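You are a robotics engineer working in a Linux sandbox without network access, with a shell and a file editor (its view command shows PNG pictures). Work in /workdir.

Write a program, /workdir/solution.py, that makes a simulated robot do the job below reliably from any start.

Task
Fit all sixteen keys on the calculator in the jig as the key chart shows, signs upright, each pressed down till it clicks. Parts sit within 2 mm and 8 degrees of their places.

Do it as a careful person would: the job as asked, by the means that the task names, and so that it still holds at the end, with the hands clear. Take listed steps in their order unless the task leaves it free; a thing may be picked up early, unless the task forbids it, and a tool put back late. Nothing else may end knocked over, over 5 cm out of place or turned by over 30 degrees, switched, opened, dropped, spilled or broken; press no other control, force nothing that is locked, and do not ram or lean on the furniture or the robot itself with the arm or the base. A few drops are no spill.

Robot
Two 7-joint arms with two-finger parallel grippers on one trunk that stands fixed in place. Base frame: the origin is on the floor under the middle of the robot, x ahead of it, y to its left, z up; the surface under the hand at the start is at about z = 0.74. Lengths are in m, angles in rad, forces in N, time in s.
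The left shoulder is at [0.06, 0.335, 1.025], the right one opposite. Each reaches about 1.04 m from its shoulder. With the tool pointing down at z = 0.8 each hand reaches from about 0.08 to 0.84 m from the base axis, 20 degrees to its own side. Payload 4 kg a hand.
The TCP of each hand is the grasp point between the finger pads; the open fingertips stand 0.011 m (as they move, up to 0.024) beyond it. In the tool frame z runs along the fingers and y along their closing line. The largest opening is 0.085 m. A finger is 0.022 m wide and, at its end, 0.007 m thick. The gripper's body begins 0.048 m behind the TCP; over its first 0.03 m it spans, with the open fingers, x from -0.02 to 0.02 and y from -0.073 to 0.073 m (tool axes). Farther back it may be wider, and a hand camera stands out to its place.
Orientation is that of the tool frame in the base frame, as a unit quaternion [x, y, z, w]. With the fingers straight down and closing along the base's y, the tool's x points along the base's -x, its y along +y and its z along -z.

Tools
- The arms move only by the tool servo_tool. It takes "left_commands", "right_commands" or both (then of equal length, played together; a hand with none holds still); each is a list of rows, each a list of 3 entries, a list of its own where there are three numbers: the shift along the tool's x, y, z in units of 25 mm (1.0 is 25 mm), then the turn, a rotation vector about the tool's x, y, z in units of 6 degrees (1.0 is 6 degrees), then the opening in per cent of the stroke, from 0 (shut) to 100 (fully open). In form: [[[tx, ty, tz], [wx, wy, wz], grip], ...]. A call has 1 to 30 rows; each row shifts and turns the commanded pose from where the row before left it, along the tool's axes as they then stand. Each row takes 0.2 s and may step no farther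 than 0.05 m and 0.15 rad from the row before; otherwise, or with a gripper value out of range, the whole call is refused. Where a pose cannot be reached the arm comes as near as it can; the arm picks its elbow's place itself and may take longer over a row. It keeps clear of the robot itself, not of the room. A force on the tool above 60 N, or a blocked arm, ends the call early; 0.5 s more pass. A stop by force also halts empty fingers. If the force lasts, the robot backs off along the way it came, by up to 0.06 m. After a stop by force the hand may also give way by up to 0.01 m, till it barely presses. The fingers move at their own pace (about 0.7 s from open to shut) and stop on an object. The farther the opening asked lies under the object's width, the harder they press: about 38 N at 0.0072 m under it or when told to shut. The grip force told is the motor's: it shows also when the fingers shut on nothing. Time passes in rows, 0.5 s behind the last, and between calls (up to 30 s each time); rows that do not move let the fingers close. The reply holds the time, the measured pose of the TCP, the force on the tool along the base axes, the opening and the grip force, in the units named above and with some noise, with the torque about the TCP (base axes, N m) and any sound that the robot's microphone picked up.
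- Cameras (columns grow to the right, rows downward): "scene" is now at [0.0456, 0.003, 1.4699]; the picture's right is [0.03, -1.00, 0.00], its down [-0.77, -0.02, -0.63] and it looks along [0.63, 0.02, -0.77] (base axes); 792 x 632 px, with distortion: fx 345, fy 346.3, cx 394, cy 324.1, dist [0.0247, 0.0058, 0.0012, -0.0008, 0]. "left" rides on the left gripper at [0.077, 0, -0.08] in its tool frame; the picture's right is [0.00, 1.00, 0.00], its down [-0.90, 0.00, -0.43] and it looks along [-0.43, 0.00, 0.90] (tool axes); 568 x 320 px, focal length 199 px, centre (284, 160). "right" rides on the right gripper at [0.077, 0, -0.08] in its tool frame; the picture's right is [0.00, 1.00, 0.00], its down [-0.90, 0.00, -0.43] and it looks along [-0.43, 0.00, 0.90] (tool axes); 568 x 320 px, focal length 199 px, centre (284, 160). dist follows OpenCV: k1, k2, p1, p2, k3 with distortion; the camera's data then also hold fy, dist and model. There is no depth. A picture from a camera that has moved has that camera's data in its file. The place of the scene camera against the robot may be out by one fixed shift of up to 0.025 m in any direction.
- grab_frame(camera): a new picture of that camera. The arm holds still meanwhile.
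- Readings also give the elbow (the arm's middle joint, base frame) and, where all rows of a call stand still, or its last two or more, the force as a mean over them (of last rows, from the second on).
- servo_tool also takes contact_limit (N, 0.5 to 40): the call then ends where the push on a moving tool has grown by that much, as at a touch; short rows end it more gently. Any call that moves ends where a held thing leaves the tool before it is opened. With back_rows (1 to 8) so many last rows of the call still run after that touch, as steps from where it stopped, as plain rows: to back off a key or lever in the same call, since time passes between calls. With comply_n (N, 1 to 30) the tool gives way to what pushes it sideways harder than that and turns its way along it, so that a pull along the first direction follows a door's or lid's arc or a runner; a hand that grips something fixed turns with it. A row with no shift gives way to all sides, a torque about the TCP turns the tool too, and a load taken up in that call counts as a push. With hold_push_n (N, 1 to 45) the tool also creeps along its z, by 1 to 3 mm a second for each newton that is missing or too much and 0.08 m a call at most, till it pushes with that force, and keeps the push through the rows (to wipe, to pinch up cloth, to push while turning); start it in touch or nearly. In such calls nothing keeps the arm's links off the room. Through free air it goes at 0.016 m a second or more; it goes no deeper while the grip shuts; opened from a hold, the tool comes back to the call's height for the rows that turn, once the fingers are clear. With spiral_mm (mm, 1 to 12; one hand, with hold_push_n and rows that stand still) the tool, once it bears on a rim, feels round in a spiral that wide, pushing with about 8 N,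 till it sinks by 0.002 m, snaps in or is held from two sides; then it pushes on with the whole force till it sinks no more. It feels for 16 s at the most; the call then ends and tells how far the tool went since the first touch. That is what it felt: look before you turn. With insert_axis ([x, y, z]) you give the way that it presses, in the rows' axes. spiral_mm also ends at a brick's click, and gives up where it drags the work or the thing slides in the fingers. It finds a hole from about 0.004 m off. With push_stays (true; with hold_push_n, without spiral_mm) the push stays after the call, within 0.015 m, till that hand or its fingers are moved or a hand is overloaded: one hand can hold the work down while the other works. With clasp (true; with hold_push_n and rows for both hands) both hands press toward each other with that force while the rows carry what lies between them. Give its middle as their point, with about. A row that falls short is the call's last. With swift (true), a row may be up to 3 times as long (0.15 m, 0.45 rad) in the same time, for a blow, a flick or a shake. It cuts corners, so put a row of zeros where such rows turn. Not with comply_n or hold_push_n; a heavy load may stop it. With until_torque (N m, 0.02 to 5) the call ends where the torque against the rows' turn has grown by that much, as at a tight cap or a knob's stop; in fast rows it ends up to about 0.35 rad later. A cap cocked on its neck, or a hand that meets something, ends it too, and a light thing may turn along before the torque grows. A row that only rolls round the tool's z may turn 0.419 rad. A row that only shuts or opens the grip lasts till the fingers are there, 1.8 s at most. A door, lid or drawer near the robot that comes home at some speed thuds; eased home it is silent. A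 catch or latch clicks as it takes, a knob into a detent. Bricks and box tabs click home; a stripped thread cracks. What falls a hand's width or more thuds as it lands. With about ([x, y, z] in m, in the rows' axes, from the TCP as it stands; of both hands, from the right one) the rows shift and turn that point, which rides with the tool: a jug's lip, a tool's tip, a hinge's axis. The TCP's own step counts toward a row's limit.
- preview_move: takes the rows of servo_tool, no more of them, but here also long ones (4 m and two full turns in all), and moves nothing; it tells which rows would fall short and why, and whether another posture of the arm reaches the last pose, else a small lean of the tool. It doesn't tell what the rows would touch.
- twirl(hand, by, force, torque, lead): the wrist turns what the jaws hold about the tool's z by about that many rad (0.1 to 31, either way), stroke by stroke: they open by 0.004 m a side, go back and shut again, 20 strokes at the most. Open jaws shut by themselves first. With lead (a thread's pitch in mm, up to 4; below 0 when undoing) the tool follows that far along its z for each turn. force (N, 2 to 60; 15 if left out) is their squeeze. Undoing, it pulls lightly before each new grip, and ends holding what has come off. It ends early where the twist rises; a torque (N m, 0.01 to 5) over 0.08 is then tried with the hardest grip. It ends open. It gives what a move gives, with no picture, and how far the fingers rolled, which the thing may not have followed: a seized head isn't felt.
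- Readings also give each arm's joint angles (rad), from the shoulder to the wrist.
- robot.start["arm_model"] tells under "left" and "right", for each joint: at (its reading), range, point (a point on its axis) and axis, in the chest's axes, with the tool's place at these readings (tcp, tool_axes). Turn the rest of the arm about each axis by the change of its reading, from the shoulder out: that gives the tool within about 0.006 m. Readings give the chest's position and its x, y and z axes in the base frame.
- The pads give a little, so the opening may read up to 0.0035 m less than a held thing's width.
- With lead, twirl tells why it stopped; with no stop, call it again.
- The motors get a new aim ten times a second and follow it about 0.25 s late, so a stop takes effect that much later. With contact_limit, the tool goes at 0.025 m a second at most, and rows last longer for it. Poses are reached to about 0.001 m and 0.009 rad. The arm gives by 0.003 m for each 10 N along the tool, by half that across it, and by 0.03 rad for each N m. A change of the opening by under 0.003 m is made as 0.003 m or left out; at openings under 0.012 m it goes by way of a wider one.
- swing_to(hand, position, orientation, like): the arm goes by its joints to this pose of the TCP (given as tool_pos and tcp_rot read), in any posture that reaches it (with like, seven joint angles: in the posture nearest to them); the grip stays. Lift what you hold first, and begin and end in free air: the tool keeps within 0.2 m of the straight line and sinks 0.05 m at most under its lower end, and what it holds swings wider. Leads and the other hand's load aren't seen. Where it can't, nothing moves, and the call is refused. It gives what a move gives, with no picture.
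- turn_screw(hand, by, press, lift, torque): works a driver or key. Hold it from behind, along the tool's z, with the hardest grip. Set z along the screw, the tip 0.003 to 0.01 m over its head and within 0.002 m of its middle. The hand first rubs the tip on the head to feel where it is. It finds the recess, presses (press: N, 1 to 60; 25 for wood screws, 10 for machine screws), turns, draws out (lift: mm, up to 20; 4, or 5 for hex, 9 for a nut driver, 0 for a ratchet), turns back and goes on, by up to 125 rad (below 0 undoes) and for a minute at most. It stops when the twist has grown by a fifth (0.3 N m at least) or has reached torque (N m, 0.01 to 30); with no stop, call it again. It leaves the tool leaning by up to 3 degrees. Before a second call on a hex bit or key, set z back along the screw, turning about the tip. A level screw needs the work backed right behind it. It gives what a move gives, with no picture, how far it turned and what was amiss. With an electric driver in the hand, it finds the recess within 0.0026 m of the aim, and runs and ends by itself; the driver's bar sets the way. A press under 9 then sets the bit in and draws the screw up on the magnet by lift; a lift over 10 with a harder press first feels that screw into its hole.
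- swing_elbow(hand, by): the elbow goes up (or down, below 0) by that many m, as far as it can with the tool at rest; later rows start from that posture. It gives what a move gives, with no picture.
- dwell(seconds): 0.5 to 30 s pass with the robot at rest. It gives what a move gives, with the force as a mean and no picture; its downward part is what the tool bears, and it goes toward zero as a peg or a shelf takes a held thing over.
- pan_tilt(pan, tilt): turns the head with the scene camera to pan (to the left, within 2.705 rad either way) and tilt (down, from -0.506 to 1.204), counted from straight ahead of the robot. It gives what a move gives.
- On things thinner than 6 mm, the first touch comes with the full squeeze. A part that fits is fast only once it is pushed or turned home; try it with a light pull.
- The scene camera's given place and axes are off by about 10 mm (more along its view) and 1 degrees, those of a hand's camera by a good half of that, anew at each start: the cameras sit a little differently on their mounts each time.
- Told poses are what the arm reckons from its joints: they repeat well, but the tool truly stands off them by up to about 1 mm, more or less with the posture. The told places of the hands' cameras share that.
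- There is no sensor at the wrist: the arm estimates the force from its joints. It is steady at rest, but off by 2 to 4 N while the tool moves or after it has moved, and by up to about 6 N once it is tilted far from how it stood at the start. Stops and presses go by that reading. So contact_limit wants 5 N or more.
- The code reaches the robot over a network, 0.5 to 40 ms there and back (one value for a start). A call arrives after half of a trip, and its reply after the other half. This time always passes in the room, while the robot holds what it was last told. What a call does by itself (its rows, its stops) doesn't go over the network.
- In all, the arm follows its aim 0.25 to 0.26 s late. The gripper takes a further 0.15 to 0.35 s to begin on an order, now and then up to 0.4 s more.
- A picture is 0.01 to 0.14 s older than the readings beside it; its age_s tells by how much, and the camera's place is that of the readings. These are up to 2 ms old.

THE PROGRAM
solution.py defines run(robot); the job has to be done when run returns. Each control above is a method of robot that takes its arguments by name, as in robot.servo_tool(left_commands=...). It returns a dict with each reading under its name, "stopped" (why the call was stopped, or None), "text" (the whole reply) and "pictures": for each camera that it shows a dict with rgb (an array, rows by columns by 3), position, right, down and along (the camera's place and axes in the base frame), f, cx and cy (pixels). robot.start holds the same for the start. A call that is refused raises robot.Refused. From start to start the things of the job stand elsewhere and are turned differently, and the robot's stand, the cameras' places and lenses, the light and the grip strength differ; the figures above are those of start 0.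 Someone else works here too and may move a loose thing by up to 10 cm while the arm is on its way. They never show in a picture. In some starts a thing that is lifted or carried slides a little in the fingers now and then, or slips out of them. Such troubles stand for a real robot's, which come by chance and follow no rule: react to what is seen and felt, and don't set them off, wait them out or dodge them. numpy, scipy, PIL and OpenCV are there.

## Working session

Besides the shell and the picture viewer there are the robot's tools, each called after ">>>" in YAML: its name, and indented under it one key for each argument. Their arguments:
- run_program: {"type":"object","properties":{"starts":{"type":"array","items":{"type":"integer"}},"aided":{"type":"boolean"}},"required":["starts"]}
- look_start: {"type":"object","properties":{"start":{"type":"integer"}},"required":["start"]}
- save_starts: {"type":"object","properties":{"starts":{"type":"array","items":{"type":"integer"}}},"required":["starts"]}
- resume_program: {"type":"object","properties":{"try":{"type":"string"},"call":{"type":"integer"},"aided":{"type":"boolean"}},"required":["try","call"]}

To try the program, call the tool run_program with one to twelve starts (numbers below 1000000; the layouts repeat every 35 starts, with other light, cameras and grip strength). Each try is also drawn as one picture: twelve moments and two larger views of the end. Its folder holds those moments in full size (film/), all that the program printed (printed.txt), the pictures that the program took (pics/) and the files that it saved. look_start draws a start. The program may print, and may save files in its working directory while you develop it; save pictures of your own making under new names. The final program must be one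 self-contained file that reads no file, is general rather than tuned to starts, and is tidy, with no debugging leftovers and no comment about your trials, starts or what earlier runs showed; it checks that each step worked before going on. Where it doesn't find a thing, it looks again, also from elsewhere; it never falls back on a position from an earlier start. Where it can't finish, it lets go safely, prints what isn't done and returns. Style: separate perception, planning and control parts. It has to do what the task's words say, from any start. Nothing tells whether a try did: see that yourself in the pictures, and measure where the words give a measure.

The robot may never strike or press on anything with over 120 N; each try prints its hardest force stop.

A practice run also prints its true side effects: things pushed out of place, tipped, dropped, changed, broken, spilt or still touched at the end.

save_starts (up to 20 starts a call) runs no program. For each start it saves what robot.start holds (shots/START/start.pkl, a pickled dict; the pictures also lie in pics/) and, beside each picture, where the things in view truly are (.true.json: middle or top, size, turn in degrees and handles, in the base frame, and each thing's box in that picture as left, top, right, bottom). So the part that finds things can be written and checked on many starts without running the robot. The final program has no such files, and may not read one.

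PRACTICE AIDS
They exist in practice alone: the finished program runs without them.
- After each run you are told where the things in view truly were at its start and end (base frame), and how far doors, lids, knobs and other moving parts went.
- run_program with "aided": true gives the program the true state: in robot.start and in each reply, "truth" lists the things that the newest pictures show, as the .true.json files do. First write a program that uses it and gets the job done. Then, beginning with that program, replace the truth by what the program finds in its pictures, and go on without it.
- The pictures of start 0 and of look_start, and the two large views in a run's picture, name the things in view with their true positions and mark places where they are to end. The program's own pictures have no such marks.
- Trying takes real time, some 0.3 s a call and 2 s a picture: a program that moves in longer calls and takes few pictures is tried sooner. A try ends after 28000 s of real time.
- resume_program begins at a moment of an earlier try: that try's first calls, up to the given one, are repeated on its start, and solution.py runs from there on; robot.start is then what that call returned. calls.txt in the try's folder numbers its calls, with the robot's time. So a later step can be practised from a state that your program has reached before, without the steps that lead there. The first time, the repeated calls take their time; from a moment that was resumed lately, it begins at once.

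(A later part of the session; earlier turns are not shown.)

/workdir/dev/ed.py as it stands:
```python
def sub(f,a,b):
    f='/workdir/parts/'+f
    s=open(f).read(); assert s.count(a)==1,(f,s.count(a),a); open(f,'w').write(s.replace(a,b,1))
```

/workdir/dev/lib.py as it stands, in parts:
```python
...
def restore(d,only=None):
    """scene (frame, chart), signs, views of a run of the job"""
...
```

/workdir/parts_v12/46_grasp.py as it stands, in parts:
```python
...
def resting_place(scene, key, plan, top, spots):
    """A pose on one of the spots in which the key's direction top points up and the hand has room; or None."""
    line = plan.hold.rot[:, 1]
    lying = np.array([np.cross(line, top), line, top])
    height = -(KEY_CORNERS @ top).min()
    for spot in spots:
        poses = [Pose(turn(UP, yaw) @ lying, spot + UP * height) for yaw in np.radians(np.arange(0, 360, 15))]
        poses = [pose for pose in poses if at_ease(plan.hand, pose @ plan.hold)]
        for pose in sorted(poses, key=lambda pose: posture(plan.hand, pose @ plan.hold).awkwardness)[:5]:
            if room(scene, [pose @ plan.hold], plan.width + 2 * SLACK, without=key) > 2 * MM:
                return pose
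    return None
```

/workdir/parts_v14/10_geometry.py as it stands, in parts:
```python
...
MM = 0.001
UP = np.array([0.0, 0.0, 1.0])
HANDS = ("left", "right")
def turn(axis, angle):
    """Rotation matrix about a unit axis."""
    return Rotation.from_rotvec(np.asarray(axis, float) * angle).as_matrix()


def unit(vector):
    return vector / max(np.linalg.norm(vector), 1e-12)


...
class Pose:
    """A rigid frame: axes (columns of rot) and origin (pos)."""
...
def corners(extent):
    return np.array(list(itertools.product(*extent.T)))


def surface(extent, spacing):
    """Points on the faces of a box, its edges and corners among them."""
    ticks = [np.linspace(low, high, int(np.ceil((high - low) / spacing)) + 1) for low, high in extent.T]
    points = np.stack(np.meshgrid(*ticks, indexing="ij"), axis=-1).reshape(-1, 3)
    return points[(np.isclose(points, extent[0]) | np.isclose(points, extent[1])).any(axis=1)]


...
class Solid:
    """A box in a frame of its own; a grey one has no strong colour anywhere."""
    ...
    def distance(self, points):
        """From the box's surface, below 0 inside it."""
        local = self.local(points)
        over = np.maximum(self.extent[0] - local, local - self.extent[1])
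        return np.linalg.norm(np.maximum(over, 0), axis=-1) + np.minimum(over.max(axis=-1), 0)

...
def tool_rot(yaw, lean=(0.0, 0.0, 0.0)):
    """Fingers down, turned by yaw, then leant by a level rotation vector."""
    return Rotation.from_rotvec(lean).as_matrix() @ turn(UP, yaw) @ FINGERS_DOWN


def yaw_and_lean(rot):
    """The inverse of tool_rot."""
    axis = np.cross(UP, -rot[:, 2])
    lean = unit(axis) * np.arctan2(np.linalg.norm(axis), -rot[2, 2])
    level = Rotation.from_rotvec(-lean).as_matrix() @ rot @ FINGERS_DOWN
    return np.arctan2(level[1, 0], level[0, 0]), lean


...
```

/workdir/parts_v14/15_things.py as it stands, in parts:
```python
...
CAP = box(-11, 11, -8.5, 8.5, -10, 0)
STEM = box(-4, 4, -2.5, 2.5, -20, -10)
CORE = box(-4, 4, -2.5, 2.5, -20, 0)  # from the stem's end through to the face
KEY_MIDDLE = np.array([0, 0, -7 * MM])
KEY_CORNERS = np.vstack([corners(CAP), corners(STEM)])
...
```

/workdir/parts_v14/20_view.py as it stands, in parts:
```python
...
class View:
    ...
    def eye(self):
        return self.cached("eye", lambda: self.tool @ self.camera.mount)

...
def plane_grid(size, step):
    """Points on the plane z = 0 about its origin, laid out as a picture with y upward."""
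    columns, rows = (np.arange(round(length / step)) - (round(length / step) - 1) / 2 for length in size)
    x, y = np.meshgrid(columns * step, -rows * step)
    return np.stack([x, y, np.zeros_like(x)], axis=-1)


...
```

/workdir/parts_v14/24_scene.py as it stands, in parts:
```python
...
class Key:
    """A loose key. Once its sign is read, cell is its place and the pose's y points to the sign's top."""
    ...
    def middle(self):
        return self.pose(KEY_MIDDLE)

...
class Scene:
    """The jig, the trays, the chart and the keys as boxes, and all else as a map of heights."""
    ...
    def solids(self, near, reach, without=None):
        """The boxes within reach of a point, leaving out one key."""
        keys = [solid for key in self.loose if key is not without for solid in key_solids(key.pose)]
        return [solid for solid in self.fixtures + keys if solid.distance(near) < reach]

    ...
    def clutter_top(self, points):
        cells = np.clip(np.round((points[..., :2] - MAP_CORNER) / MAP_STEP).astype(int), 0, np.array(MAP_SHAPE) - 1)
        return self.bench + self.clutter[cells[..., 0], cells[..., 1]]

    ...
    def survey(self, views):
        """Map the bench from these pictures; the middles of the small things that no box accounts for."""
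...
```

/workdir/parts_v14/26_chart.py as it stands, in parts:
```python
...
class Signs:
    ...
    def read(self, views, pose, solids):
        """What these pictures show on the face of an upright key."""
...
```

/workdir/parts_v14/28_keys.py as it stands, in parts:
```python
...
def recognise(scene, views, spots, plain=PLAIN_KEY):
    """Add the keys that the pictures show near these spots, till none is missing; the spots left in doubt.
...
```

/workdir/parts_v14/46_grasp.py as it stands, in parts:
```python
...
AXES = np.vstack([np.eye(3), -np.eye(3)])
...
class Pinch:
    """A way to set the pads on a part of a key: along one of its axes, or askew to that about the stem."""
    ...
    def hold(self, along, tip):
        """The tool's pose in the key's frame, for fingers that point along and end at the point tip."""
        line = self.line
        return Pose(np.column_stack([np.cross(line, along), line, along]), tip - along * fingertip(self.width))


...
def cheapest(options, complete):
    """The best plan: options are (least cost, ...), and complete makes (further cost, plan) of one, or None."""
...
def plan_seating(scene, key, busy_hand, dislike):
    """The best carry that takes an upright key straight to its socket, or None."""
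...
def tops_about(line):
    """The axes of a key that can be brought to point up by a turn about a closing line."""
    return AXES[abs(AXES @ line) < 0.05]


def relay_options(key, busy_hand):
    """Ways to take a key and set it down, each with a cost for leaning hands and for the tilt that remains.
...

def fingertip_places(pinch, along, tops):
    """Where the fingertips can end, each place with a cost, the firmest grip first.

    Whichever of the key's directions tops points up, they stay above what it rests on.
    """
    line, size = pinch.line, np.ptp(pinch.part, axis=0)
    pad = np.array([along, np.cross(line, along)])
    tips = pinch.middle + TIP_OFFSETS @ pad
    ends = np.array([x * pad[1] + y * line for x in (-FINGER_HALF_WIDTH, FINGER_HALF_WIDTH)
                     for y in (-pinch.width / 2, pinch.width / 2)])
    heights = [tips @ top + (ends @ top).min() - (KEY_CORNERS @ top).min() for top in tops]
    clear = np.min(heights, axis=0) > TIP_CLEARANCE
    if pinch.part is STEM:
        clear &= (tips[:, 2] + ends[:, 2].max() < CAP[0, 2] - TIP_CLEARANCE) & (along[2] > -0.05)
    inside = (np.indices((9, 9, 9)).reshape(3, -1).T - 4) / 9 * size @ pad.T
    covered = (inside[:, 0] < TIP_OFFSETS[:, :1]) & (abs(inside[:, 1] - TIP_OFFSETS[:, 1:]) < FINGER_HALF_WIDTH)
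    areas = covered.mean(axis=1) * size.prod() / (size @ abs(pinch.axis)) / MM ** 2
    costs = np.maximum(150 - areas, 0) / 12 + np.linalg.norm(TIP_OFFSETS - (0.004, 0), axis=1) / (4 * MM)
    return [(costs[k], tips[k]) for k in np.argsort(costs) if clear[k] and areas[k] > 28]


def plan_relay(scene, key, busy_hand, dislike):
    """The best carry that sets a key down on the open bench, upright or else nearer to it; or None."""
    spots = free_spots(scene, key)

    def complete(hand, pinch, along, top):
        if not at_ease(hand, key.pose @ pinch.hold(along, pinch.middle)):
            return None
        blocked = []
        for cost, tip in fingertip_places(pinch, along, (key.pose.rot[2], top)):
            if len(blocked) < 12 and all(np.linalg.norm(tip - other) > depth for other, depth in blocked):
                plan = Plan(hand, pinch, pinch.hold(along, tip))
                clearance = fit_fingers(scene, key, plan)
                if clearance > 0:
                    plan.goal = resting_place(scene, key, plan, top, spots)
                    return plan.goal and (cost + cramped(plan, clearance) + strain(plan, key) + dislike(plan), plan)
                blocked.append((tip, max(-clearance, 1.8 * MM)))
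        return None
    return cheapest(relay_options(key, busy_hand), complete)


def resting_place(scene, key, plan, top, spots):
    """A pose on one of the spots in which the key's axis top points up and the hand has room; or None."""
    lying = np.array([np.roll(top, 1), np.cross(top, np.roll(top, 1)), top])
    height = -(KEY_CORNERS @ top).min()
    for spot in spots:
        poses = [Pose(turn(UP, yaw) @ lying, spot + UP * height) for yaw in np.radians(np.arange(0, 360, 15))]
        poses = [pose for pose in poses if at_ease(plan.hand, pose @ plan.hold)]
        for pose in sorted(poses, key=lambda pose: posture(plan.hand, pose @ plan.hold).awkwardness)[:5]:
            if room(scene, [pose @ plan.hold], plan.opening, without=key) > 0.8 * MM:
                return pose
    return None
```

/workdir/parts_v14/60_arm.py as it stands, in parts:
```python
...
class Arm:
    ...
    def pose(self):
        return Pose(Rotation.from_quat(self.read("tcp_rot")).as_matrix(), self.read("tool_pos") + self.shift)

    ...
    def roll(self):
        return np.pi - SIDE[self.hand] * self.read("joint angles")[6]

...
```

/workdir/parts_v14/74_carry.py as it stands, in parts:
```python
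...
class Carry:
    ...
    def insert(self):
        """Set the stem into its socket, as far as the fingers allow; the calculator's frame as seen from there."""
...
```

```bash
cd /workdir && cat parts/28_keys.py; ls dev v | head -150 | tr '\n' ' '
```

```text
# =============================================================================
# Perception: where a key lies
# =============================================================================

KEY_EDGES = Edges.join([Edges.of_box(CAP, 2 * MM), Edges.of_box(STEM, 2 * MM)])
UPRIGHT_TURNS = np.array([turn(UP, yaw) for yaw in np.radians(np.arange(0, 180, 10))])
ALL_TURNS = np.array([upright @ turn(axis, tilt) for upright in UPRIGHT_TURNS for axis in np.eye(3)[:2]
                      for tilt in np.radians(np.arange(-170, 181, 10))])
PATCH_STEP, KEY_SPAN, PATCH_SPAN, EDGE_BINS = 1.5 * MM, 12, 17, 8
FAINT_EDGE = 0.35  # an edge that is less sharp than this speaks against a key
AREA_WEIGHT = 0.12  # the evidence of a cell within a key's outline, against that of a point on its edges
SURE_KEY, PLAIN_KEY, LIKELY_KEY, DOUBTFUL_KEY = 0.48, 0.42, 0.3, 0.22  # shares of the evidence that a key can give
PLAIN_SIGN, FAINT_SIGN = 0.88, 0.7  # likenesses of a face to a sign
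STANDING = [6 * MM, 6 * MM, 1e-5, 1e-5, 1e-5, 0.2]  # how far a first guess at a key's pose may be out
LYING = [6 * MM, 6 * MM, 4 * MM, 0.2, 0.2, 0.2]


def through_key(origins, directions, margin=0.0):
    """Whether segments, given in a key's frame, pass through it."""
    return ray_hits(grown(CAP, margin), origins, directions) | ray_hits(grown(STEM, margin), origins, directions)


def visible_edges(view, pose, solids):
    eye = pose.inverse()(view.eye.pos)
    edges = KEY_EDGES[~through_key(KEY_EDGES.points, eye - KEY_EDGES.points, -0.25 * MM)]
    return edges[in_sight(view, pose(edges.points), solids)]


def strangeness(view, points, solids):
    """1 where the picture shows a thing that is not known, below 0 on the bench, else 0."""
    beyond = points + unit(points.reshape(-1, 3).mean(axis=0) - view.eye.pos) * 0.15
    pixels = view.project(points)
    bench, colourful = sample(view.bench, pixels), sample(view.colourful, pixels)
    unknown = np.ones(points.shape[:-1])
    for solid in solids:
        covered = solid.crosses(beyond + (points - view.eye.pos) * 0.5, view.eye.pos, 1.0 * MM)
        unknown[covered] = np.minimum(unknown, colourful * solid.grey)[covered]
    return (1 - bench) * unknown - 1.5 * bench


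def facing(view, point):
    """A frame at a point whose z looks at the camera."""
    toward = unit(view.eye.pos - point)
    right = unit(np.cross(view.eye.rot[:, 1], -toward))
    return Pose(np.column_stack([right, np.cross(toward, right), toward]), point)


def patch_features(view, frame, solids):
    """Maps on a plane that faces the camera: edges by their direction, and strangeness."""
    count = 2 * (KEY_SPAN + PATCH_SPAN) + 1
    fine = frame(plane_grid((count * PATCH_STEP,) * 2, PATCH_STEP / 2))
    tone = cv2.GaussianBlur(sample(view.tone, view.project(fine)), (0, 0), 0.6)
    blur = max(1.0, view.pixel_size(frame.pos) / (PATCH_STEP / 2))
    down, right = (2 * blur * slope for slope in np.gradient(tone, axis=(0, 1)))
    angles = np.arange(EDGE_BINS) * np.pi / EDGE_BINS
    across = np.array([np.linalg.norm(right * np.sin(a) + down * np.cos(a), axis=2) for a in angles])
    edges = np.tanh(np.maximum(across - 1.5 * np.roll(across, EDGE_BINS // 2, axis=0), 0) / EDGE_STEP)
    edges = edges.reshape(EDGE_BINS, count, 2, count, 2).max(axis=(2, 4)) - FAINT_EDGE
    points = frame(plane_grid((count * PATCH_STEP,) * 2, PATCH_STEP))
    seen = in_sight(view, points + (view.eye.pos - points) * 0.08, solids)
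    return (np.concatenate([edges, strangeness(view, points, solids)[None]]) * seen).astype(np.float32)


def key_templates(frame, turns):
    """For each turn of a key, how much each feature around its middle speaks for it."""
    width = 2 * KEY_SPAN + 1
    seen_as = frame.rot.T @ turns
    to_key = seen_as.transpose(0, 2, 1)
    toward = seen_as[:, None, 2]
    visible = ~through_key(KEY_EDGES.points, toward, -0.25 * MM)
    places = np.round((KEY_EDGES.points - KEY_MIDDLE) @ to_key / PATCH_STEP).astype(int)
    along = KEY_EDGES.along @ to_key
    bins = np.round(np.arctan2(along[..., 1], along[..., 0]) / np.pi * EDGE_BINS).astype(int) % EDGE_BINS
    templates = np.zeros((len(turns), EDGE_BINS + 1, width, width), np.float32)
    np.add.at(templates, (np.arange(len(turns))[:, None], bins, KEY_SPAN - places[..., 1], KEY_SPAN + places[..., 0]),
              visible * np.linalg.norm(along[..., :2], axis=-1))
    behind = (plane_grid((width * PATCH_STEP,) * 2, PATCH_STEP).reshape(-1, 3) - UP * 0.05) @ seen_as + KEY_MIDDLE
    templates[:, -1] = AREA_WEIGHT * through_key(behind, toward).reshape(-1, width, width)
    return templates.reshape(len(turns), -1)


def resting_heights(scene, places, turns):
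    """The height of the middle of a key that is lowered at each place in each turn."""
    size = 2 * (np.ptp(places[:, 0]) / 2 + 0.02)
    middle = places.mean(axis=0)
    ground = scene.support(plane_grid((size, size), MM) + middle).astype(np.float32)
    ground = cv2.erode(ground, np.ones((4, 4), np.uint8))
    offsets = (np.vstack([KEY_CORNERS, KEY_EDGES.points[::4]]) - KEY_MIDDLE) @ turns.transpose(0, 2, 1)
    if np.ptp(ground) == 0:
        return np.repeat(ground[0, 0] - offsets[..., 2].min(axis=1)[:, None], len(places), axis=1)
    heights = np.zeros((len(turns), len(places)))
    for offset in offsets.transpose(1, 0, 2):
        cells = ((places - middle + offset[:, None]) / MM * (1, -1, 0) + len(ground) / 2).astype(int)
        heights = np.maximum(heights, ground[cells[..., 1], cells[..., 0]] - offset[:, 2:])
    return heights


def search_key(scene, views, spot, solids, turns, count, sunk=0.0):
    """The likeliest poses of a key that rests within 15 mm of a spot, sunk so far into what is under it."""
    places = plane_grid((0.0315, 0.0315), PATCH_STEP).reshape(-1, 3) + spot
    middles = np.repeat(places[None], len(turns), axis=0)
    middles[..., 2] = resting_heights(scene, places, turns) - sunk
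    spot = np.append(spot[:2], np.median(middles[..., 2]))
    scores = np.zeros(middles.shape[:2])
    for view in views:
        frame = facing(view, spot)
        patches = sliding_window_view(patch_features(view, frame, solids), (2 * KEY_SPAN + 1,) * 2, axis=(1, 2))
        patches = patches.transpose(0, 3, 4, 1, 2).reshape(-1, (2 * PATCH_SPAN + 1) ** 2)
        maps = np.vstack([key_templates(frame, turns[k:k + 108]) @ patches for k in range(0, len(turns), 108)])
        local, distance = frame.inverse()(middles), np.linalg.norm(view.eye.pos - spot)
        cells = np.round(local[..., :2] / (1 - local[..., 2:] / distance) / PATCH_STEP).astype(int)
        inside = abs(cells).max(axis=-1) <= PATCH_SPAN
        index = inside * ((PATCH_SPAN - cells[..., 1]) * (2 * PATCH_SPAN + 1) + PATCH_SPAN + cells[..., 0])
        scores += inside * np.take_along_axis(maps, index, axis=1)
    best_places = scores.argmax(axis=1)
    poses = []
    for k in np.argsort(-scores.max(axis=1))[:20 * count]:
        pose = Pose(turns[k], middles[k, best_places[k]] - turns[k] @ KEY_MIDDLE)
        if len(poses) < count and all(key_distance(pose, other) > 3.5 * MM for other in poses):
            poses.append(pose)
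    return poses


HALF_TURN = Pose(turn(UP, np.pi))


def key_distance(pose, other):
    """How far the corners of a key are from those of the other pose, whichever way the sign points."""
    return min(np.linalg.norm(pose(KEY_CORNERS) - twin(KEY_CORNERS), axis=1).max()
               for twin in (other, other @ HALF_TURN))


def align_key(views, pose, solids, spread, reaches=(3, 2, 1.5, 1.5), pivot=None):
    def measure(place, reach):
        return [colour_edges(view, visible_edges(view, place, solids), place, reach) for view in views]
    return align(pose, measure, spread, reaches, pivot or Pose(pos=pose(KEY_MIDDLE)))


def key_evidence(view, pose, solids):
    """How well a picture bears out a key: the sum of evidence, and the most that it could have been.

    Sharp edges and something unknown within its outline speak for it, something unknown around it against.
    """
    edges = visible_edges(view, pose, solids)
    if len(edges.points) < 5:
        return 0.0, 0.0
    pixels, normals = edges.in_view(view, pose)
    across, along = (np.linalg.norm(sample(view.tone, pixels + step) - sample(view.tone, pixels - step), axis=1)
                     for step in (0.8 * normals, 0.8 * normals[:, ::-1] * (1, -1)))
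    frame = facing(view, pose(KEY_MIDDLE))
    lengths = np.linalg.norm(np.cross(edges.along @ pose.rot.T, frame.rot[:, 2]), axis=1)
    sharp = np.tanh(np.maximum(across - 1.5 * along, 0) / EDGE_STEP) - FAINT_EDGE
    points = frame(plane_grid((0.048, 0.048), PATCH_STEP)).reshape(-1, 3)
    eye = pose.inverse()(view.eye.pos)
    seen = in_sight(view, points + (view.eye.pos - points) * 0.08, solids)
    rays = 2 * (pose.inverse()(points) - eye)
    on, near, around = (seen & through_key(eye, rays, margin * MM) for margin in (0, 2, 7))
    strange = strangeness(view, points, solids)
    filled = strange[on].sum() - np.maximum(strange[around & ~near], 0).sum()
    return ((lengths * sharp).sum() + AREA_WEIGHT * filled,
            lengths.sum() * (1 - FAINT_EDGE) + AREA_WEIGHT * (on & (strange != 0)).sum())


def stood_upright(scene, pose):
    """The pose set upright on what is under its stem, or in a tray's hole, if it is nearly so."""
    heights = scene.support(pose(surface(STEM, 2 * MM))).ravel() + KEY_HEIGHT
    if scene.on_tray(pose.pos):
        heights = np.append(heights, scene.bench + TRAY[1, 2] + KEY_HEIGHT - STEM_LENGTH)
    height = heights[np.argmin(abs(heights - pose.pos[2]))]
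    if pose.tilt > np.radians(9) or abs(height - pose.pos[2]) > 3 * MM:
        return None
    return Pose.flat(*pose.pos[:2], height, pose.yaw)


@dataclass
class Fit:
    """A key's pose, the evidence for it, and the most evidence that the pictures could have given."""
    pose: Pose
    evidence: float
    most: float

    @property
    def share(self):
        return self.evidence / max(self.most, 40.0)


def rate_key(views, pose, solids):
    return Fit(pose, *np.sum([key_evidence(view, pose, solids) for view in views], axis=0))


def judge_key(scene, views, pose, solids):
    """Rate a key; faint edges leave no doubt where most pictures show a missing key's sign on its face."""
    fit = rate_key(views, pose, solids)
    if 0 < fit.share <= SURE_KEY and pose.tilt < UPRIGHT_TILT:
        reading = scene.signs.read(views, pose, solids)
        if np.median(reading.likeness) > PLAIN_SIGN and reading.cell not in scene.fitted:
            fit.evidence = fit.most
    return fit


def stands_apart(pose, solids):
    """Whether a key's middle lies outside all these boxes."""
    return all(solid.distance(pose(KEY_MIDDLE)) > MM for solid in solids)


def fit_key(scene, views, spot, turns, without=None):
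    """The key that best explains these pictures of a spot."""
    solids = scene.solids(spot, 0.08, without)
    poses, fits = search_key(scene, views, spot, solids, turns, 2 if turns is UPRIGHT_TURNS else 8), []
    if scene.on_tray(spot):
        poses += search_key(scene, views, spot, solids, UPRIGHT_TURNS, 2, STEM_LENGTH)
    if turns is not UPRIGHT_TURNS:
        homes = [scene.frame @ seat(cell) for cell in CELLS if cell not in scene.fitted]
        poses += [home.raised(height * MM) for home in homes for height in (2, 6)
                  if np.linalg.norm((home.pos - spot)[:2]) < 0.02]
    for pose in poses:
        if turns is not UPRIGHT_TURNS:
            pose = align_key(views, pose, solids, LYING, (3, 2.5, 2, 1.5, 1.5))
        upright = stood_upright(scene, pose)
        fits.append(rate_key(views, align_key(views, upright, solids, STANDING) if upright else pose, solids))
    possible = [fit for fit in fits if stands_apart(fit.pose, solids)]
    if not possible:
        return Fit(fits[0].pose, 0.0, fits[0].most)
    return judge_key(scene, views, max(possible, key=lambda fit: fit.evidence).pose, solids)


def best_views(views, spot, count):
    """The nearest of the pictures that show a spot."""
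    ring = spot + plane_grid((0.03, 0.03), 0.01).reshape(-1, 3)
    showing = [view for view in views if view.shows(ring).mean() > 0.7]
    return sorted(showing, key=lambda view: np.linalg.norm(view.eye.pos - spot))[:count]


def recognise(scene, views, spots, plain=PLAIN_KEY):
    """Add the keys that the pictures show near these spots, till none is missing; the spots left in doubt.

    Upright keys are sought first, as that is quick, then tipped ones at the likeliest of the other spots.
    """
    for turns, least in ((UPRIGHT_TURNS, SURE_KEY), (ALL_TURNS, plain)):
        unclear = []
        for spot in spots:
            near = best_views(views, spot, 5)
            if len(near) > 1 and scene.may_hide_key(spot):
                fit = fit_key(scene, near, spot, turns)
                log('  spot', len(turns), spot * 1000, pp(fit.pose), 'ev', fit.evidence, 'sh', fit.share, len(near))  #DEV
                if fit.share > least and fit.evidence > 45:
                    scene.loose.append(Key(fit.pose, views=near))
                else:
                    unclear.append((fit, spot))
        unclear.sort(key=lambda entry: -entry[0].evidence)
        spots = [spot for _, spot in unclear[:12 + scene.missing]]
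    return [fit.pose(KEY_MIDDLE) for fit, _ in unclear if fit.share > DOUBTFUL_KEY]


def stands_in_its_socket(scene, key):
    """Whether a key that has been read has its stem in its own socket, the right way round."""
    pose = (scene.frame @ seat(key.cell)).inverse() @ key.pose
    tip = pose(STEM_TIP) - STEM_TIP
    return np.linalg.norm(tip[:2]) < 2.5 * MM and tip[2] < STEM_LENGTH + MM and abs(pose.yaw) < 0.25


def seen_seated(scene, views, cell):
    """Whether one of these pictures shows the right sign, upright, in a cell of the calculator."""
    for view in views:
        reading = scene.signs.read([view], scene.frame @ seat(cell), [])
        log('check', NAMES[CELLS.index(cell)], NAMES[CELLS.index(reading.cell)], reading.reversed, reading.lead, reading.turn_lead, reading.likeness[0])  #DEV
        upside_down = reading.reversed and scene.signs.needs_turn(cell)
        if reading.cell == cell and reading.likeness[0] > FAINT_SIGN and not upside_down:
            return True
    return False


def squared(held, line, middle):
    """A key's pose in the tool frame, once the pads have turned its direction line to theirs and centred a point."""
    seen = held.rot @ line
    axis = np.cross(seen, (0, 1, 0))
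    rot = turn(unit(axis), np.arctan2(np.linalg.norm(axis), seen[1])) @ held.rot
    return Pose(rot, held(middle) * (1, 0, 1) - rot @ middle)


def measure_hold(view, held):
    """The pose of a gripped key in the tool frame, from a picture and a close guess."""
    pose = view.tool @ held
    spread = [0.6 * MM, 0.2 * MM, 0.3 * MM, 1e-5, 0.02, 1e-5]
    return view.tool.inverse() @ align_key([view], pose, [], spread, (2.5, 2, 1.5), Pose(view.tool.rot, pose.pos))
dev: base.py brief.py build.sh cal12.pkl collect1.py e1.py e2.py e3.py e4.py ed.py lib.py lint.py monitor.sh mont.py plan_test.py replay.py t1.py t10.py t11.py t12.py t13.py t14.py t15.py t16.py t17.py t18.py t19.py t2.py t20.py t21.py t22.py t23.py t3.py t4.py t5.py t6.py t7.py t8.py t9.py  v: a.png a.txt b.png b.txt b112.png keys42.pkl m.png map.png sc0.png sc1.png scene42.pkl signs.png 
```

```bash
cd /workdir && grep -l -E "has been moved|no readable" runs/*/printed.txt | tr '\n' ' '; echo; cat dev/plan_test.py; nproc; free -g | head -2; ls runs
```

```text
runs/011_start1/printed.txt runs/012_start54/printed.txt runs/014_start53/printed.txt runs/014_start55/printed.txt runs/014_start63/printed.txt runs/015_start51/printed.txt runs/015_start90/printed.txt runs/016_start36/printed.txt runs/016_start39/printed.txt runs/016_start49/printed.txt runs/016_start50/printed.txt runs/016_start61/printed.txt runs/016_start62/printed.txt runs/019_start71035/printed.txt runs/020_start71035/printed.txt runs/021_start112/printed.txt runs/021_start117/printed.txt runs/021_start123/printed.txt runs/021_start482913/printed.txt runs/021_start65/printed.txt 
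exec(open('/workdir/dev/lib.py').read())
for r in (4,12):
    F,V=calibrated(f'runs/009_start{r}'); W=[v for v in V if v.tag in('survey','lookout','cal')]; T=truth(r)
    S=Scene(F); spots=S.survey(W)
    names='seven eight nine divide four five six times one two three minus clear zero equals plus'.split()
    for n,tr in T.items():
        sp=np.array(tr['centre']); vs=best_views(W,sp,4); f=fit_key(S,vs,sp,ALL_TURNS if tr['tilt'] else UPRIGHT_TURNS)
        S.loose.append(Key(f.pose,CELLS[names.index(n)]))
    for n,k in zip(T,S.loose):
        t=time.time(); p=plan_seating(S,k,'left',lambda p:0) if k.upright else None
        p=p or plan_relay(S,k,'left',lambda p:0)
        if p is None: print(n,'NONE',k.pose.pos,F.inverse()(k.pose.pos),np.degrees(k.pose.yaw),time.time()-t); continue
        def lean(P): return np.degrees(np.arccos(-P.rot[2,2]))*np.sign(-P.rot[2,0])
        a,b=k.pose@p.hold,p.goal@p.hold
        if not p.seats or abs(lean(a))>1: print('%-7s tilt %3.0f %s seats %d w %.0f slack %.1f lean %.0f -> %.0f endtilt %.0f tip %s %.1fs'%(n,np.degrees(k.pose.tilt),p.hand,p.seats,p.width*1000,p.slack*1000,lean(a),lean(b),np.degrees(p.goal.tilt),(p.hold((0,0,0.024))*1000).round(1),time.time()-t))
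2
               total        used        free      shared  buff/cache   available
Mem:               3           0           3           0           0           3
003_start4
004_start12
005_start12
006_start12
007_start12
008_start12
009_start12
009_start24
009_start4
010_start1
011_start1
012_start35
012_start37
012_start42
012_start47
012_start54
012_start57
013_start38
014_start48
014_start53
014_start55
014_start63
014_start64
014_start70
014_start77
014_start89
015_start44
015_start45
015_start46
015_start51
015_start60
015_start67
015_start88
015_start90
016_start36
016_start39
016_start41
016_start43
016_start49
016_start50
016_start61
016_start62
019_start1005
019_start1013
019_start1015
019_start11
019_start27
019_start34
019_start71023
019_start71035
020_start1015
020_start40
020_start52
020_start56
020_start58
020_start59
020_start71035
020_start73
021_start112
021_start117
021_start123
021_start125
021_start137
021_start482913
021_start65
021_start66
```

```bash
cd /workdir && cat > dev/moves.py <<'E'
import glob,re,json,numpy as np,os
def truth(s):
    T={}
    for f in glob.glob(f'/workdir/shots/{s%35}/pics/*.true.json'):
        for t in json.load(open(f))['things']: T[t['name'].split()[0]]=t
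    return T
for d in sorted(glob.glob('runs/01[4569]*')+glob.glob('runs/020*')):
    if not os.path.exists(d+'/log.txt'): continue
    T=truth(int(d.split('start')[1])); L=open(d+'/log.txt').read().split('\n')
    last=None; seen=set(); slipped=any('slip' in l or 'slid in' in l for l in L if 'SETBACK' in l)
    first=None; n=0
    for l in L:
        m=re.match(r'\s*(\S+) KEY \((\S+) (\S+) (\S+) y(\S+) t(\S+)\)',l)
        if m and first is None: first=[float(x) for x in m.groups()]; 
        if 'FITTED' in l:
            name=l.split()[2]; c=np.array(T[name]['centre'])*1000
            dd=np.array(first[1:3])-c[:2]
            if np.linalg.norm(dd)>15: print(d[5:],name,'from',c[:2].round(),'by',dd.round(),np.linalg.norm(dd).round(),'z',first[3],'tilt',first[5],'was',T[name].get('tilt'),'slips' if slipped else '')
            first=None
        if 'SETBACK' in l: first=None
E
python3 dev/moves.py
```

```text
014_start53 plus from [ 600. -174.] by [-84. 232.] 246.0 z 751.1 tilt 59.0 was 0 
014_start55 one from [748. -14.] by [-300.    4.] 300.0 z 760.0 tilt 0.0 was 0 slips
014_start55 four from [576. 386.] by [66. 44.] 79.0 z 753.1 tilt 53.0 was 0 slips
014_start63 zero from [646. 198.] by [-178. -208.] 274.0 z 759.9 tilt 0.0 was 0 slips
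014_start63 seven from [819.   0.] by [-348. -167.] 386.0 z 747.5 tilt 89.0 was 0 slips
014_start63 equals from [521. -79.] by [-35.  45.] 57.0 z 747.6 tilt 89.0 was 0 slips
014_start77 six from [ 538. -179.] by [-100.  189.] 214.0 z 759.5 tilt 0.0 was 0 slips
014_start89 clear from [ 399. -144.] by [ 28. 195.] 197.0 z 759.5 tilt 0.0 was 0 slips
014_start89 equals from [687. 172.] by [-239. -162.] 289.0 z 759.5 tilt 0.0 was 0 slips
015_start51 four from [813. 122.] by [-338. -132.] 363.0 z 751.3 tilt 90.0 was 0 
015_start60 eight from [713.  35.] by [-10. -18.] 21.0 z 754.5 tilt 48.0 was 0 
015_start90 clear from [734. -74.] by [-319.   53.] 323.0 z 752.5 tilt 55.0 was 0 slips
015_start90 nine from [732. 237.] by [ 35. -62.] 71.0 z 750.8 tilt 88.0 was 90 slips
016_start36 nine from [628. 173.] by [-2. 78.] 78.0 z 747.6 tilt 89.0 was 0 
016_start39 five from [460. -38.] by [-54.  41.] 68.0 z 740.0 tilt 178.0 was 0 
016_start43 nine from [672. 386.] by [-294. -396.] 493.0 z 760.0 tilt 0.0 was 0 slips
016_start43 three from [682. 162.] by [-269. -160.] 313.0 z 760.0 tilt 0.0 was 0 slips
016_start49 times from [403. -78.] by [20. 15.] 25.0 z 747.0 tilt 90.0 was 0 
016_start49 six from [ 319. -220.] by [  8. -83.] 83.0 z 753.1 tilt 55.0 was 0 
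016_start50 equals from [742.  74.] by [21. 64.] 67.0 z 748.2 tilt 88.0 was 0 
016_start61 four from [606. 208.] by [87. 14.] 88.0 z 753.5 tilt 53.0 was 0 
016_start62 five from [ 581. -335.] by [-203.  285.] 350.0 z 759.8 tilt 0.0 was 0 slips
016_start62 plus from [ 652. -272.] by [-274.  222.] 353.0 z 759.8 tilt 0.0 was 0 slips
019_start1015 eight from [701. 321.] by [-222. -321.] 390.0 z 759.7 tilt 0.0 was 0 slips
019_start34 three from [553. 176.] by [ -73. -167.] 182.0 z 759.7 tilt 0.0 was 0 slips
020_start59 equals from [ 407. -147.] by [12. 41.] 42.0 z 751.1 tilt 90.0 was 0 
020_start71035 three from [736. 117.] by [-7. 54.] 54.0 z 740.1 tilt 177.0 was 0 
```

```bash
cd /workdir && cat > dev/scenes.py <<'E'
exec(open('/workdir/dev/lib.py').read())
def log(*a): pass
os.makedirs('v/scenes',exist_ok=True)
for d in sys.argv[1:]:
    n=int(d.split('start')[1])%35
    if os.path.exists(f'v/scenes/{n}.pkl'): continue
    VV=pickle.load(open(d+'/views.pkl','rb')); L=[l.split() for l in open(d+'/log.txt')]
    t,nv=[(float(w[0]),int(w[2])) for w in L if len(w)>4 and w[1]=='survey'][0]
    idx=[k for k,v in enumerate(VV) if v['t']<=t+0.05 and v['tag'] in ('cal','survey')][:nv]
    s,signs,V=restore(d,idx)
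    recognise(s,V,s.survey(V))
    pickle.dump((s.frame.rot,s.frame.pos,s.clutter.astype(np.float32),[(t.pose.rot,t.pose.pos,t.extent) for t in s.trays],[(t.pose.rot,t.pose.pos,t.extent) for t in s.charts],[(k.pose.rot,k.pose.pos) for k in s.loose]),open(f'v/scenes/{n}.pkl','wb'))
    print(d,n,pp(s.frame),len(s.loose),flush=True)
E
cat >> dev/lib.py <<'E'

def layout(n):
    rot,pos,cl,tr,ch,ks=pickle.load(open(f'/workdir/v/scenes/{n}.pkl','rb'))
    s=Scene(Pose(rot,pos)); s.clutter=cl.astype(float)
    s.trays=[Solid(Pose(r,p),e,True) for r,p,e in tr]; s.charts=[Solid(Pose(r,p),e) for r,p,e in ch]
    s.loose=[Key(Pose(r,p),(1,1)) for r,p in ks]
    return s
E
mkdir -p v/scenes
(python3 dev/scenes.py runs/020_* runs/019_* > v/s1.txt 2>&1 &
python3 dev/scenes.py runs/016_* runs/015_* > v/s2.txt 2>&1; wait); cat v/s1.txt v/s2.txt
```

```text
runs/020_start1015 0 (648.2 50.9 739.7 y-90 t0) 16
runs/020_start40 5 (547.9 -50.1 739.8 y-90 t0) 16
runs/020_start52 17 (547.9 -49.9 739.6 y-90 t0) 16
runs/020_start56 21 (648.4 0.3 739.7 y-90 t0) 16
runs/020_start58 23 (597.8 50.3 739.9 y-90 t0) 16
runs/020_start59 24 (548.0 -49.7 740.0 y-90 t0) 16
runs/020_start71035 20 (598.3 100.6 740.0 y-90 t0) 15
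runs/020_start73 3 (548.0 0.4 739.8 y-90 t0) 16
runs/019_start1005 25 (548.3 -49.6 739.9 y-90 t0) 16
runs/019_start1013 33 (648.0 -99.6 739.8 y-90 t0) 16
runs/019_start11 11 (647.8 100.2 739.7 y-90 t0) 16
runs/019_start27 27 (548.9 -0.2 739.6 y-90 t0) 16
runs/019_start34 34 (649.3 99.1 739.7 y-90 t0) 16
runs/016_start36 1 (648.4 -99.9 739.8 y-90 t0) 16
runs/016_start39 4 (598.0 50.6 740.6 y-90 t0) 16
runs/016_start41 6 (548.1 -99.9 739.9 y-90 t0) 16
runs/016_start43 8 (548.0 100.1 740.0 y-90 t0) 16
runs/016_start49 14 (547.6 -49.8 739.8 y-90 t0) 15
runs/016_start50 15 (597.5 0.5 739.6 y-90 t0) 16
runs/016_start61 26 (548.8 -99.6 740.5 y-90 t0) 16
runs/016_start62 27 (548.3 0.2 739.8 y-90 t0) 16
runs/015_start44 9 (598.2 -48.5 739.5 y-90 t0) 16
runs/015_start45 10 (698.2 49.5 739.2 y-90 t0) 16
runs/015_start51 16 (647.9 -48.8 740.8 y-90 t0) 16
runs/015_start67 32 (547.8 0.3 739.8 y-90 t0) 15
runs/015_start88 18 (598.1 100.6 740.2 y-90 t0) 15
```

```bash
cd /workdir && cat > dev/mc.py <<'E'
exec(open('/workdir/dev/lib.py').read())
def log(*a): pass
seed,count=int(sys.argv[1]),int(sys.argv[2])
rng=np.random.default_rng(seed)
LAY=sorted(int(os.path.basename(f)[:-4]) for f in glob.glob('v/scenes/*.pkl'))
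REST=[('up',np.eye(3)),('t53',turn((1,0,0),np.radians(53))),('t59',turn((0,1,0),np.radians(58))),('long',turn((1,0,0),np.pi/2)),('long',turn((1,0,0),np.pi/2)),('short',turn((0,1,0),np.pi/2)),('down',turn((1,0,0),np.pi))]
pts=np.vstack([surface(CAP,4*MM),surface(STEM,4*MM)])
fails=[]; n=0
while n<count:
    l=rng.choice(LAY); s=layout(l); i=rng.integers(len(s.loose)); k=s.loose[i]
    # keys nearer to the robot are mostly gone by then
    s.loose=[o for o in s.loose if o is k or o.middle[0]>k.middle[0] or rng.random()<0.3]
    name,R=REST[rng.integers(len(REST))]; R=turn(UP,rng.uniform(0,2*np.pi))@R
    p=k.middle+turn(UP,rng.uniform(0,2*np.pi))[:,0]*rng.uniform(0.04,0.1)
    pos=p-R@KEY_MIDDLE; pos[2]=s.bench-(KEY_CORNERS@R.T)[:,2].min()
    k.pose=Pose(R,pos); P=k.pose(pts)
    if (s.clutter_top(P)>s.bench).any() or min(so.distance(P).min() for so in s.solids(p,2,k))<2*MM: continue
    n+=1; t=time.time()
    req=s,k,'left',lambda p:0
    plan=(plan_seating(*req) if k.upright else None) or plan_relay(*req)
    if plan is None:
        near=min(s.solids(p,2,k),key=lambda so:so.distance(P).min())
        cl=s.floor[s.clutter>0]; 
        tall=s.floor[s.clutter>0.1]
        print(n,'L',l,name,k.middle.round(3)*1000,'yaw %.0f'%np.degrees(k.pose.yaw),'near',np.ptp(near.extent,axis=0).round(3)*1000,'%.0f'%(near.distance(P).min()*1000),'clutter %.0f tall %.0f'%tuple(np.linalg.norm((c-k.middle)[:,:2],axis=1).min()*1000 for c in (cl,tall)),'%.1fs'%(time.time()-t),flush=True)
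        fails.append((l,[(o.pose.rot,o.pose.pos) for o in s.loose],s.loose.index(k),name))
print(len(fails),'of',n)
pickle.dump(fails,open(f'v/fails{seed}.pkl','wb'))
E
(timeout 560 python3 dev/mc.py 1 350 > v/s1.txt 2>&1 &
timeout 560 python3 dev/mc.py 2 350 > v/s2.txt 2>&1; wait); cat v/s1.txt v/s2.txt
```

```text
6 L 32 down [781. 147. 747.] yaw -118 near [422. 334.  12.] 9 clutter 61 tall 64 0.3s
67 L 34 long [877. 178. 748.] yaw 65 near [422. 333.  12.] 7 clutter 123 tall 123 0.1s
232 L 5 short [ 794. -158.  751.] yaw -44 near [423. 334.  12.] 23 clutter 75 tall 78 0.2s
234 L 8 up [ 777. -144.  753.] yaw -8 near [422. 333.  12.] 16 clutter 106 tall 109 0.7s
254 L 17 t53 [ 800. -140.  749.] yaw -31 near [423. 334.  12.] 18 clutter 104 tall 104 0.3s
298 L 25 down [794. -19. 747.] yaw -103 near [421. 333.  12.] 10 clutter 136 tall 136 0.3s
321 L 16 long [855.  34. 749.] yaw 114 near [423. 334.  12.] 12 clutter 131 tall 131 0.1s
7 of 350
4 L 26 long [778. -56. 749.] yaw 40 near [425. 336.  12.] 11 clutter 132 tall 132 0.2s
39 L 11 t53 [674.  -8. 750.] yaw -106 near [22. 17. 10.] 2 clutter 235 tall 247 2.1s
89 L 32 t59 [794. 342. 751.] yaw -50 near [422. 334.  12.] 136 clutter 18 tall 18 0.1s
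110 L 9 long [ 870. -386.  748.] yaw 169 near [422. 333.  12.] 147 clutter 52 tall 52 0.1s
115 L 17 long [ 717. -177.  748.] yaw 175 near [22. 17. 10.] 2 clutter 126 tall 126 0.7s
126 L 25 t59 [803. 102. 751.] yaw -77 near [421. 333.  12.] 6 clutter 135 tall 135 0.1s
155 L 25 long [786. -97. 748.] yaw -92 near [421. 333.  12.] 5 clutter 140 tall 140 0.3s
180 L 34 long [631. -12. 748.] yaw -120 near [100. 180.  15.] 3 clutter 258 tall 261 1.7s
204 L 5 up [ 786. -166.  753.] yaw 37 near [423. 334.  12.] 12 clutter 78 tall 81 0.8s
272 L 5 t59 [ 751. -208.  751.] yaw 162 near [423. 334.  12.] 4 clutter 99 tall 101 0.4s
287 L 21 short [ 768. -367.  751.] yaw -113 near [22. 17. 10.] 62 clutter 13 tall 47 0.1s
306 L 0 t53 [ 653. -298.  750.] yaw -82 near [100. 180.  15.] 112 clutter 20 tall 155 0.2s
12 of 350
```

```bash
cd /workdir && cat dev/ed.py && grep -n "skew\|tops_about\|Pinch(\|pinch\.\(middle\|width\|axis\|part\)" parts/*.py
```

```text
def sub(f,a,b):
    f='/workdir/parts/'+f
    s=open(f).read(); assert s.count(a)==1,(f,s.count(a),a); open(f,'w').write(s.replace(a,b,1))
parts/46_grasp.py:17:    """A way to set the pads on a part of a key: along one of its axes, or askew to that about the stem."""
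parts/46_grasp.py:20:    skew: float = 0.0
parts/46_grasp.py:25:        return turn(UP, self.skew) @ self.axis
parts/46_grasp.py:36:        """Whether the fingers stand at this part's width; a key taken askew may turn square to them."""
parts/46_grasp.py:45:SQUARE_PINCHES = [Pinch(CAP, axis) for axis in AXES[[0, 1, 3, 4]]]
parts/46_grasp.py:46:AWKWARD_PINCHES = ([Pinch(STEM, axis) for axis in AXES[[0, 3]]] + [Pinch(CORE, axis) for axis in AXES[[2, 5]]]
parts/46_grasp.py:47:                   + [Pinch(CAP, pinch.axis, skew) for pinch in SQUARE_PINCHES for skew in np.radians((30, -30))])
parts/46_grasp.py:62:        return self.pinch.width + 2 * self.slack
parts/46_grasp.py:151:def tops_about(line):
parts/46_grasp.py:168:        for lean, top in itertools.product(np.radians(np.arange(-60, 41, 10)), tops_about(line)):
parts/46_grasp.py:183:    line, size = pinch.line, np.ptp(pinch.part, axis=0)
parts/46_grasp.py:185:    tips = pinch.middle + TIP_OFFSETS @ pad
parts/46_grasp.py:187:                     for y in (-pinch.width / 2, pinch.width / 2)])
parts/46_grasp.py:190:    if pinch.part is STEM:
parts/46_grasp.py:194:    areas = covered.mean(axis=1) * size.prod() / (size @ abs(pinch.axis)) / MM ** 2
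parts/46_grasp.py:204:        if not at_ease(hand, key.pose @ pinch.hold(along, pinch.middle)):
parts/74_carry.py:59:        self.held = squared(arm.pose.inverse() @ key.pose, plan.pinch.line, plan.pinch.middle)
parts/74_carry.py:154:        for top in sorted(tops_about(self.plan.pinch.line), key=lambda top: top @ self.plan.hold.rot[:, 2]):
parts/90_job.py:65:                log('  plan', plan.hand, 'seats' if plan.seats else 'relay', plan.pinch.width * 1000, np.degrees(plan.pinch.skew), plan.slack * 1000, 'lean', *[np.degrees(np.arcsin(-(pose @ plan.hold).rot[2, 0])) for pose in (key.pose, plan.goal)], 'tip', plan.hold((0, 0, 0.024)) * 1000, pp(plan.goal), self.crew.arms[plan.hand].read('joint angles'))  #DEV
```

```bash
cd /workdir && python3 - <<'E'
import sys; sys.path.insert(0,'dev')
from ed import sub
sub('46_grasp.py','''    """A way to set the pads on a part of a key: along one of its axes, or askew to that about the stem."""
    part: np.ndarray
    axis: np.ndarray
    skew: float = 0.0

    @property
    def line(self):
        """The closing line in the key's frame."""
        return turn(UP, self.skew) @ self.axis

    @property
    def middle(self):
        return self.part.mean(axis=0)

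    @property
    def width(self):
        return np.ptp(self.part, axis=0) @ abs(self.line)
''','''    """A way to set the pads on a part of a key; line is the closing line in the key's frame."""
    part: np.ndarray
    line: np.ndarray

    def __post_init__(self):
        between = (corners(STEM) if self.part is STEM else KEY_CORNERS) @ self.line
        middle = self.part.mean(axis=0)
        self.middle = middle + self.line * (between.min() + np.ptp(between) / 2 - middle @ self.line)
        self.width = np.ptp(between)
        self.axis = AXES[np.argmax(AXES @ self.line)]
        self.skew = np.arccos(min(self.axis @ self.line, 1.0))
''')
sub('46_grasp.py','''AWKWARD_PINCHES = ([Pinch(STEM, axis) for axis in AXES[[0, 3]]] + [Pinch(CORE, axis) for axis in AXES[[2, 5]]]
                   + [Pinch(CAP, pinch.axis, skew) for pinch in SQUARE_PINCHES for skew in np.radians((30, -30))])
''','''AWKWARD_PINCHES = ([Pinch(STEM, axis) for axis in AXES[[0, 3]]] + [Pinch(CORE, axis) for axis in AXES[[2, 5]]]
                   + [Pinch(CAP, turn(UP, skew) @ pinch.line)
                      for pinch in SQUARE_PINCHES for skew in np.radians((30, -30))])
LEANING_TURNS = [tool_rot(yaw, lean) for yaw in np.radians(np.arange(0, 360, 15))
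                 for lean in np.radians(plane_grid((84, 84), 12).reshape(-1, 3)) if np.linalg.norm(lean) < 0.7]
''')
sub('46_grasp.py','''def fingertip_places(pinch, along, tops):''','''def fetch_options(key, busy_hand):
    """Ways to take a key from a tight place and set it down as it lies; the hand may lean any way and grip askew."""
    for rot in LEANING_TURNS:
        _, line, along = rot.T @ key.pose.rot
        pinch = Pinch(CORE if abs(line[2]) > 0.7 else CAP, line)
        if pinch.skew < np.radians(26):
            cost = 60 + 30 * pinch.skew + 10 * (1 + rot[2, 2]) + 5 * (pinch.part is CORE)
            for hand in HANDS:
                yield cost + 2.5 * (hand != busy_hand), hand, pinch, along, key.pose.rot[2]


def fingertip_places(pinch, along, tops):''')
sub('46_grasp.py','return cheapest(relay_options(key, busy_hand), complete)','return cheapest([*relay_options(key, busy_hand), *fetch_options(key, busy_hand)], complete)')
sub('46_grasp.py','''    """A pose on one of the spots in which the key's axis top points up and the hand has room; or None."""
    lying = np.array([np.roll(top, 1), np.cross(top, np.roll(top, 1)), top])
''','''    """A pose on one of the spots in which the key's direction top points up and the hand has room; or None."""
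    level = unit(np.cross(top, AXES[np.argmin(abs(top))]))
    lying = np.array([level, np.cross(top, level), top])
''')
sub('74_carry.py','''        for top in sorted(tops_about(self.plan.pinch.line), key=lambda top: top @ self.plan.hold.rot[:, 2]):''','''        tops = [*tops_about(self.plan.pinch.line), self.plan.goal.rot[2]]
        for top in sorted(tops, key=lambda top: top @ self.plan.hold.rot[:, 2]):''')
E
cat > dev/mc2.py <<'E'
exec(open('/workdir/dev/lib.py').read())
def log(*a): pass
for f in sys.argv[1:]:
  for l,ks,i,name in pickle.load(open(f,'rb')):
    s=layout(l); s.loose=[Key(Pose(r,p),(1,1)) for r,p in ks]; k=s.loose[i]; t=time.time()
    req=s,k,'left',lambda p:0
    p=(plan_seating(*req) if k.upright else None) or plan_relay(*req)
    out='NONE'
    if p:
        tool=k.pose@p.hold
        out='%s %s w %.1f skew %.0f slack %.1f lean %s tipz %.1f'%(p.hand,'CORE' if p.pinch.part is CORE else 'CAP',p.pinch.width*1000,np.degrees(p.pinch.skew),p.slack*1000,np.degrees(yaw_and_lean(tool.rot)[1][:2]).round(),(tool((0,0,0.024))[2]-s.bench)*1000)
    print('L',l,name,k.middle.round(3)*1000,out,'%.1fs'%(time.time()-t),flush=True)
E
python3 dev/mc2.py v/fails1.pkl v/fails2.pkl
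```

```text
L 32 down [781. 147. 747.] NONE 0.8s
L 34 long [877. 178. 748.] NONE 0.4s
L 5 short [ 794. -158.  751.] NONE 0.8s
L 8 up [ 777. -144.  753.] right CAP w 25.4 skew 12 slack 4.5 lean [ 12. -12.] tipz 9.2 2.2s
L 17 t53 [ 800. -140.  749.] NONE 0.7s
L 25 down [794. -19. 747.] NONE 0.8s
L 16 long [855.  34. 749.] NONE 0.5s
L 26 long [778. -56. 749.] NONE 0.9s
L 11 t53 [674.  -8. 750.] left CAP w 25.5 skew 12 slack 4.5 lean [-12.   0.] tipz 11.9 10.2s
L 32 t59 [794. 342. 751.] NONE 0.6s
L 9 long [ 870. -386.  748.] right CORE w 21.5 skew 5 slack 4.5 lean [-12. -36.] tipz 8.8 0.5s
L 17 long [ 717. -177.  748.] right CAP w 25.3 skew 12 slack 4.5 lean [ 24. -12.] tipz 11.4 9.8s
L 25 t59 [803. 102. 751.] NONE 0.6s
L 25 long [786. -97. 748.] NONE 0.9s
L 34 long [631. -12. 748.] left CAP w 24.7 skew 10 slack 4.5 lean [-12.   0.] tipz 12.2 12.4s
L 5 up [ 786. -166.  753.] NONE 2.0s
L 5 t59 [ 751. -208.  751.] NONE 1.6s
L 21 short [ 768. -367.  751.] NONE 0.8s
L 0 t53 [ 653. -298.  750.] NONE 0.8s
```

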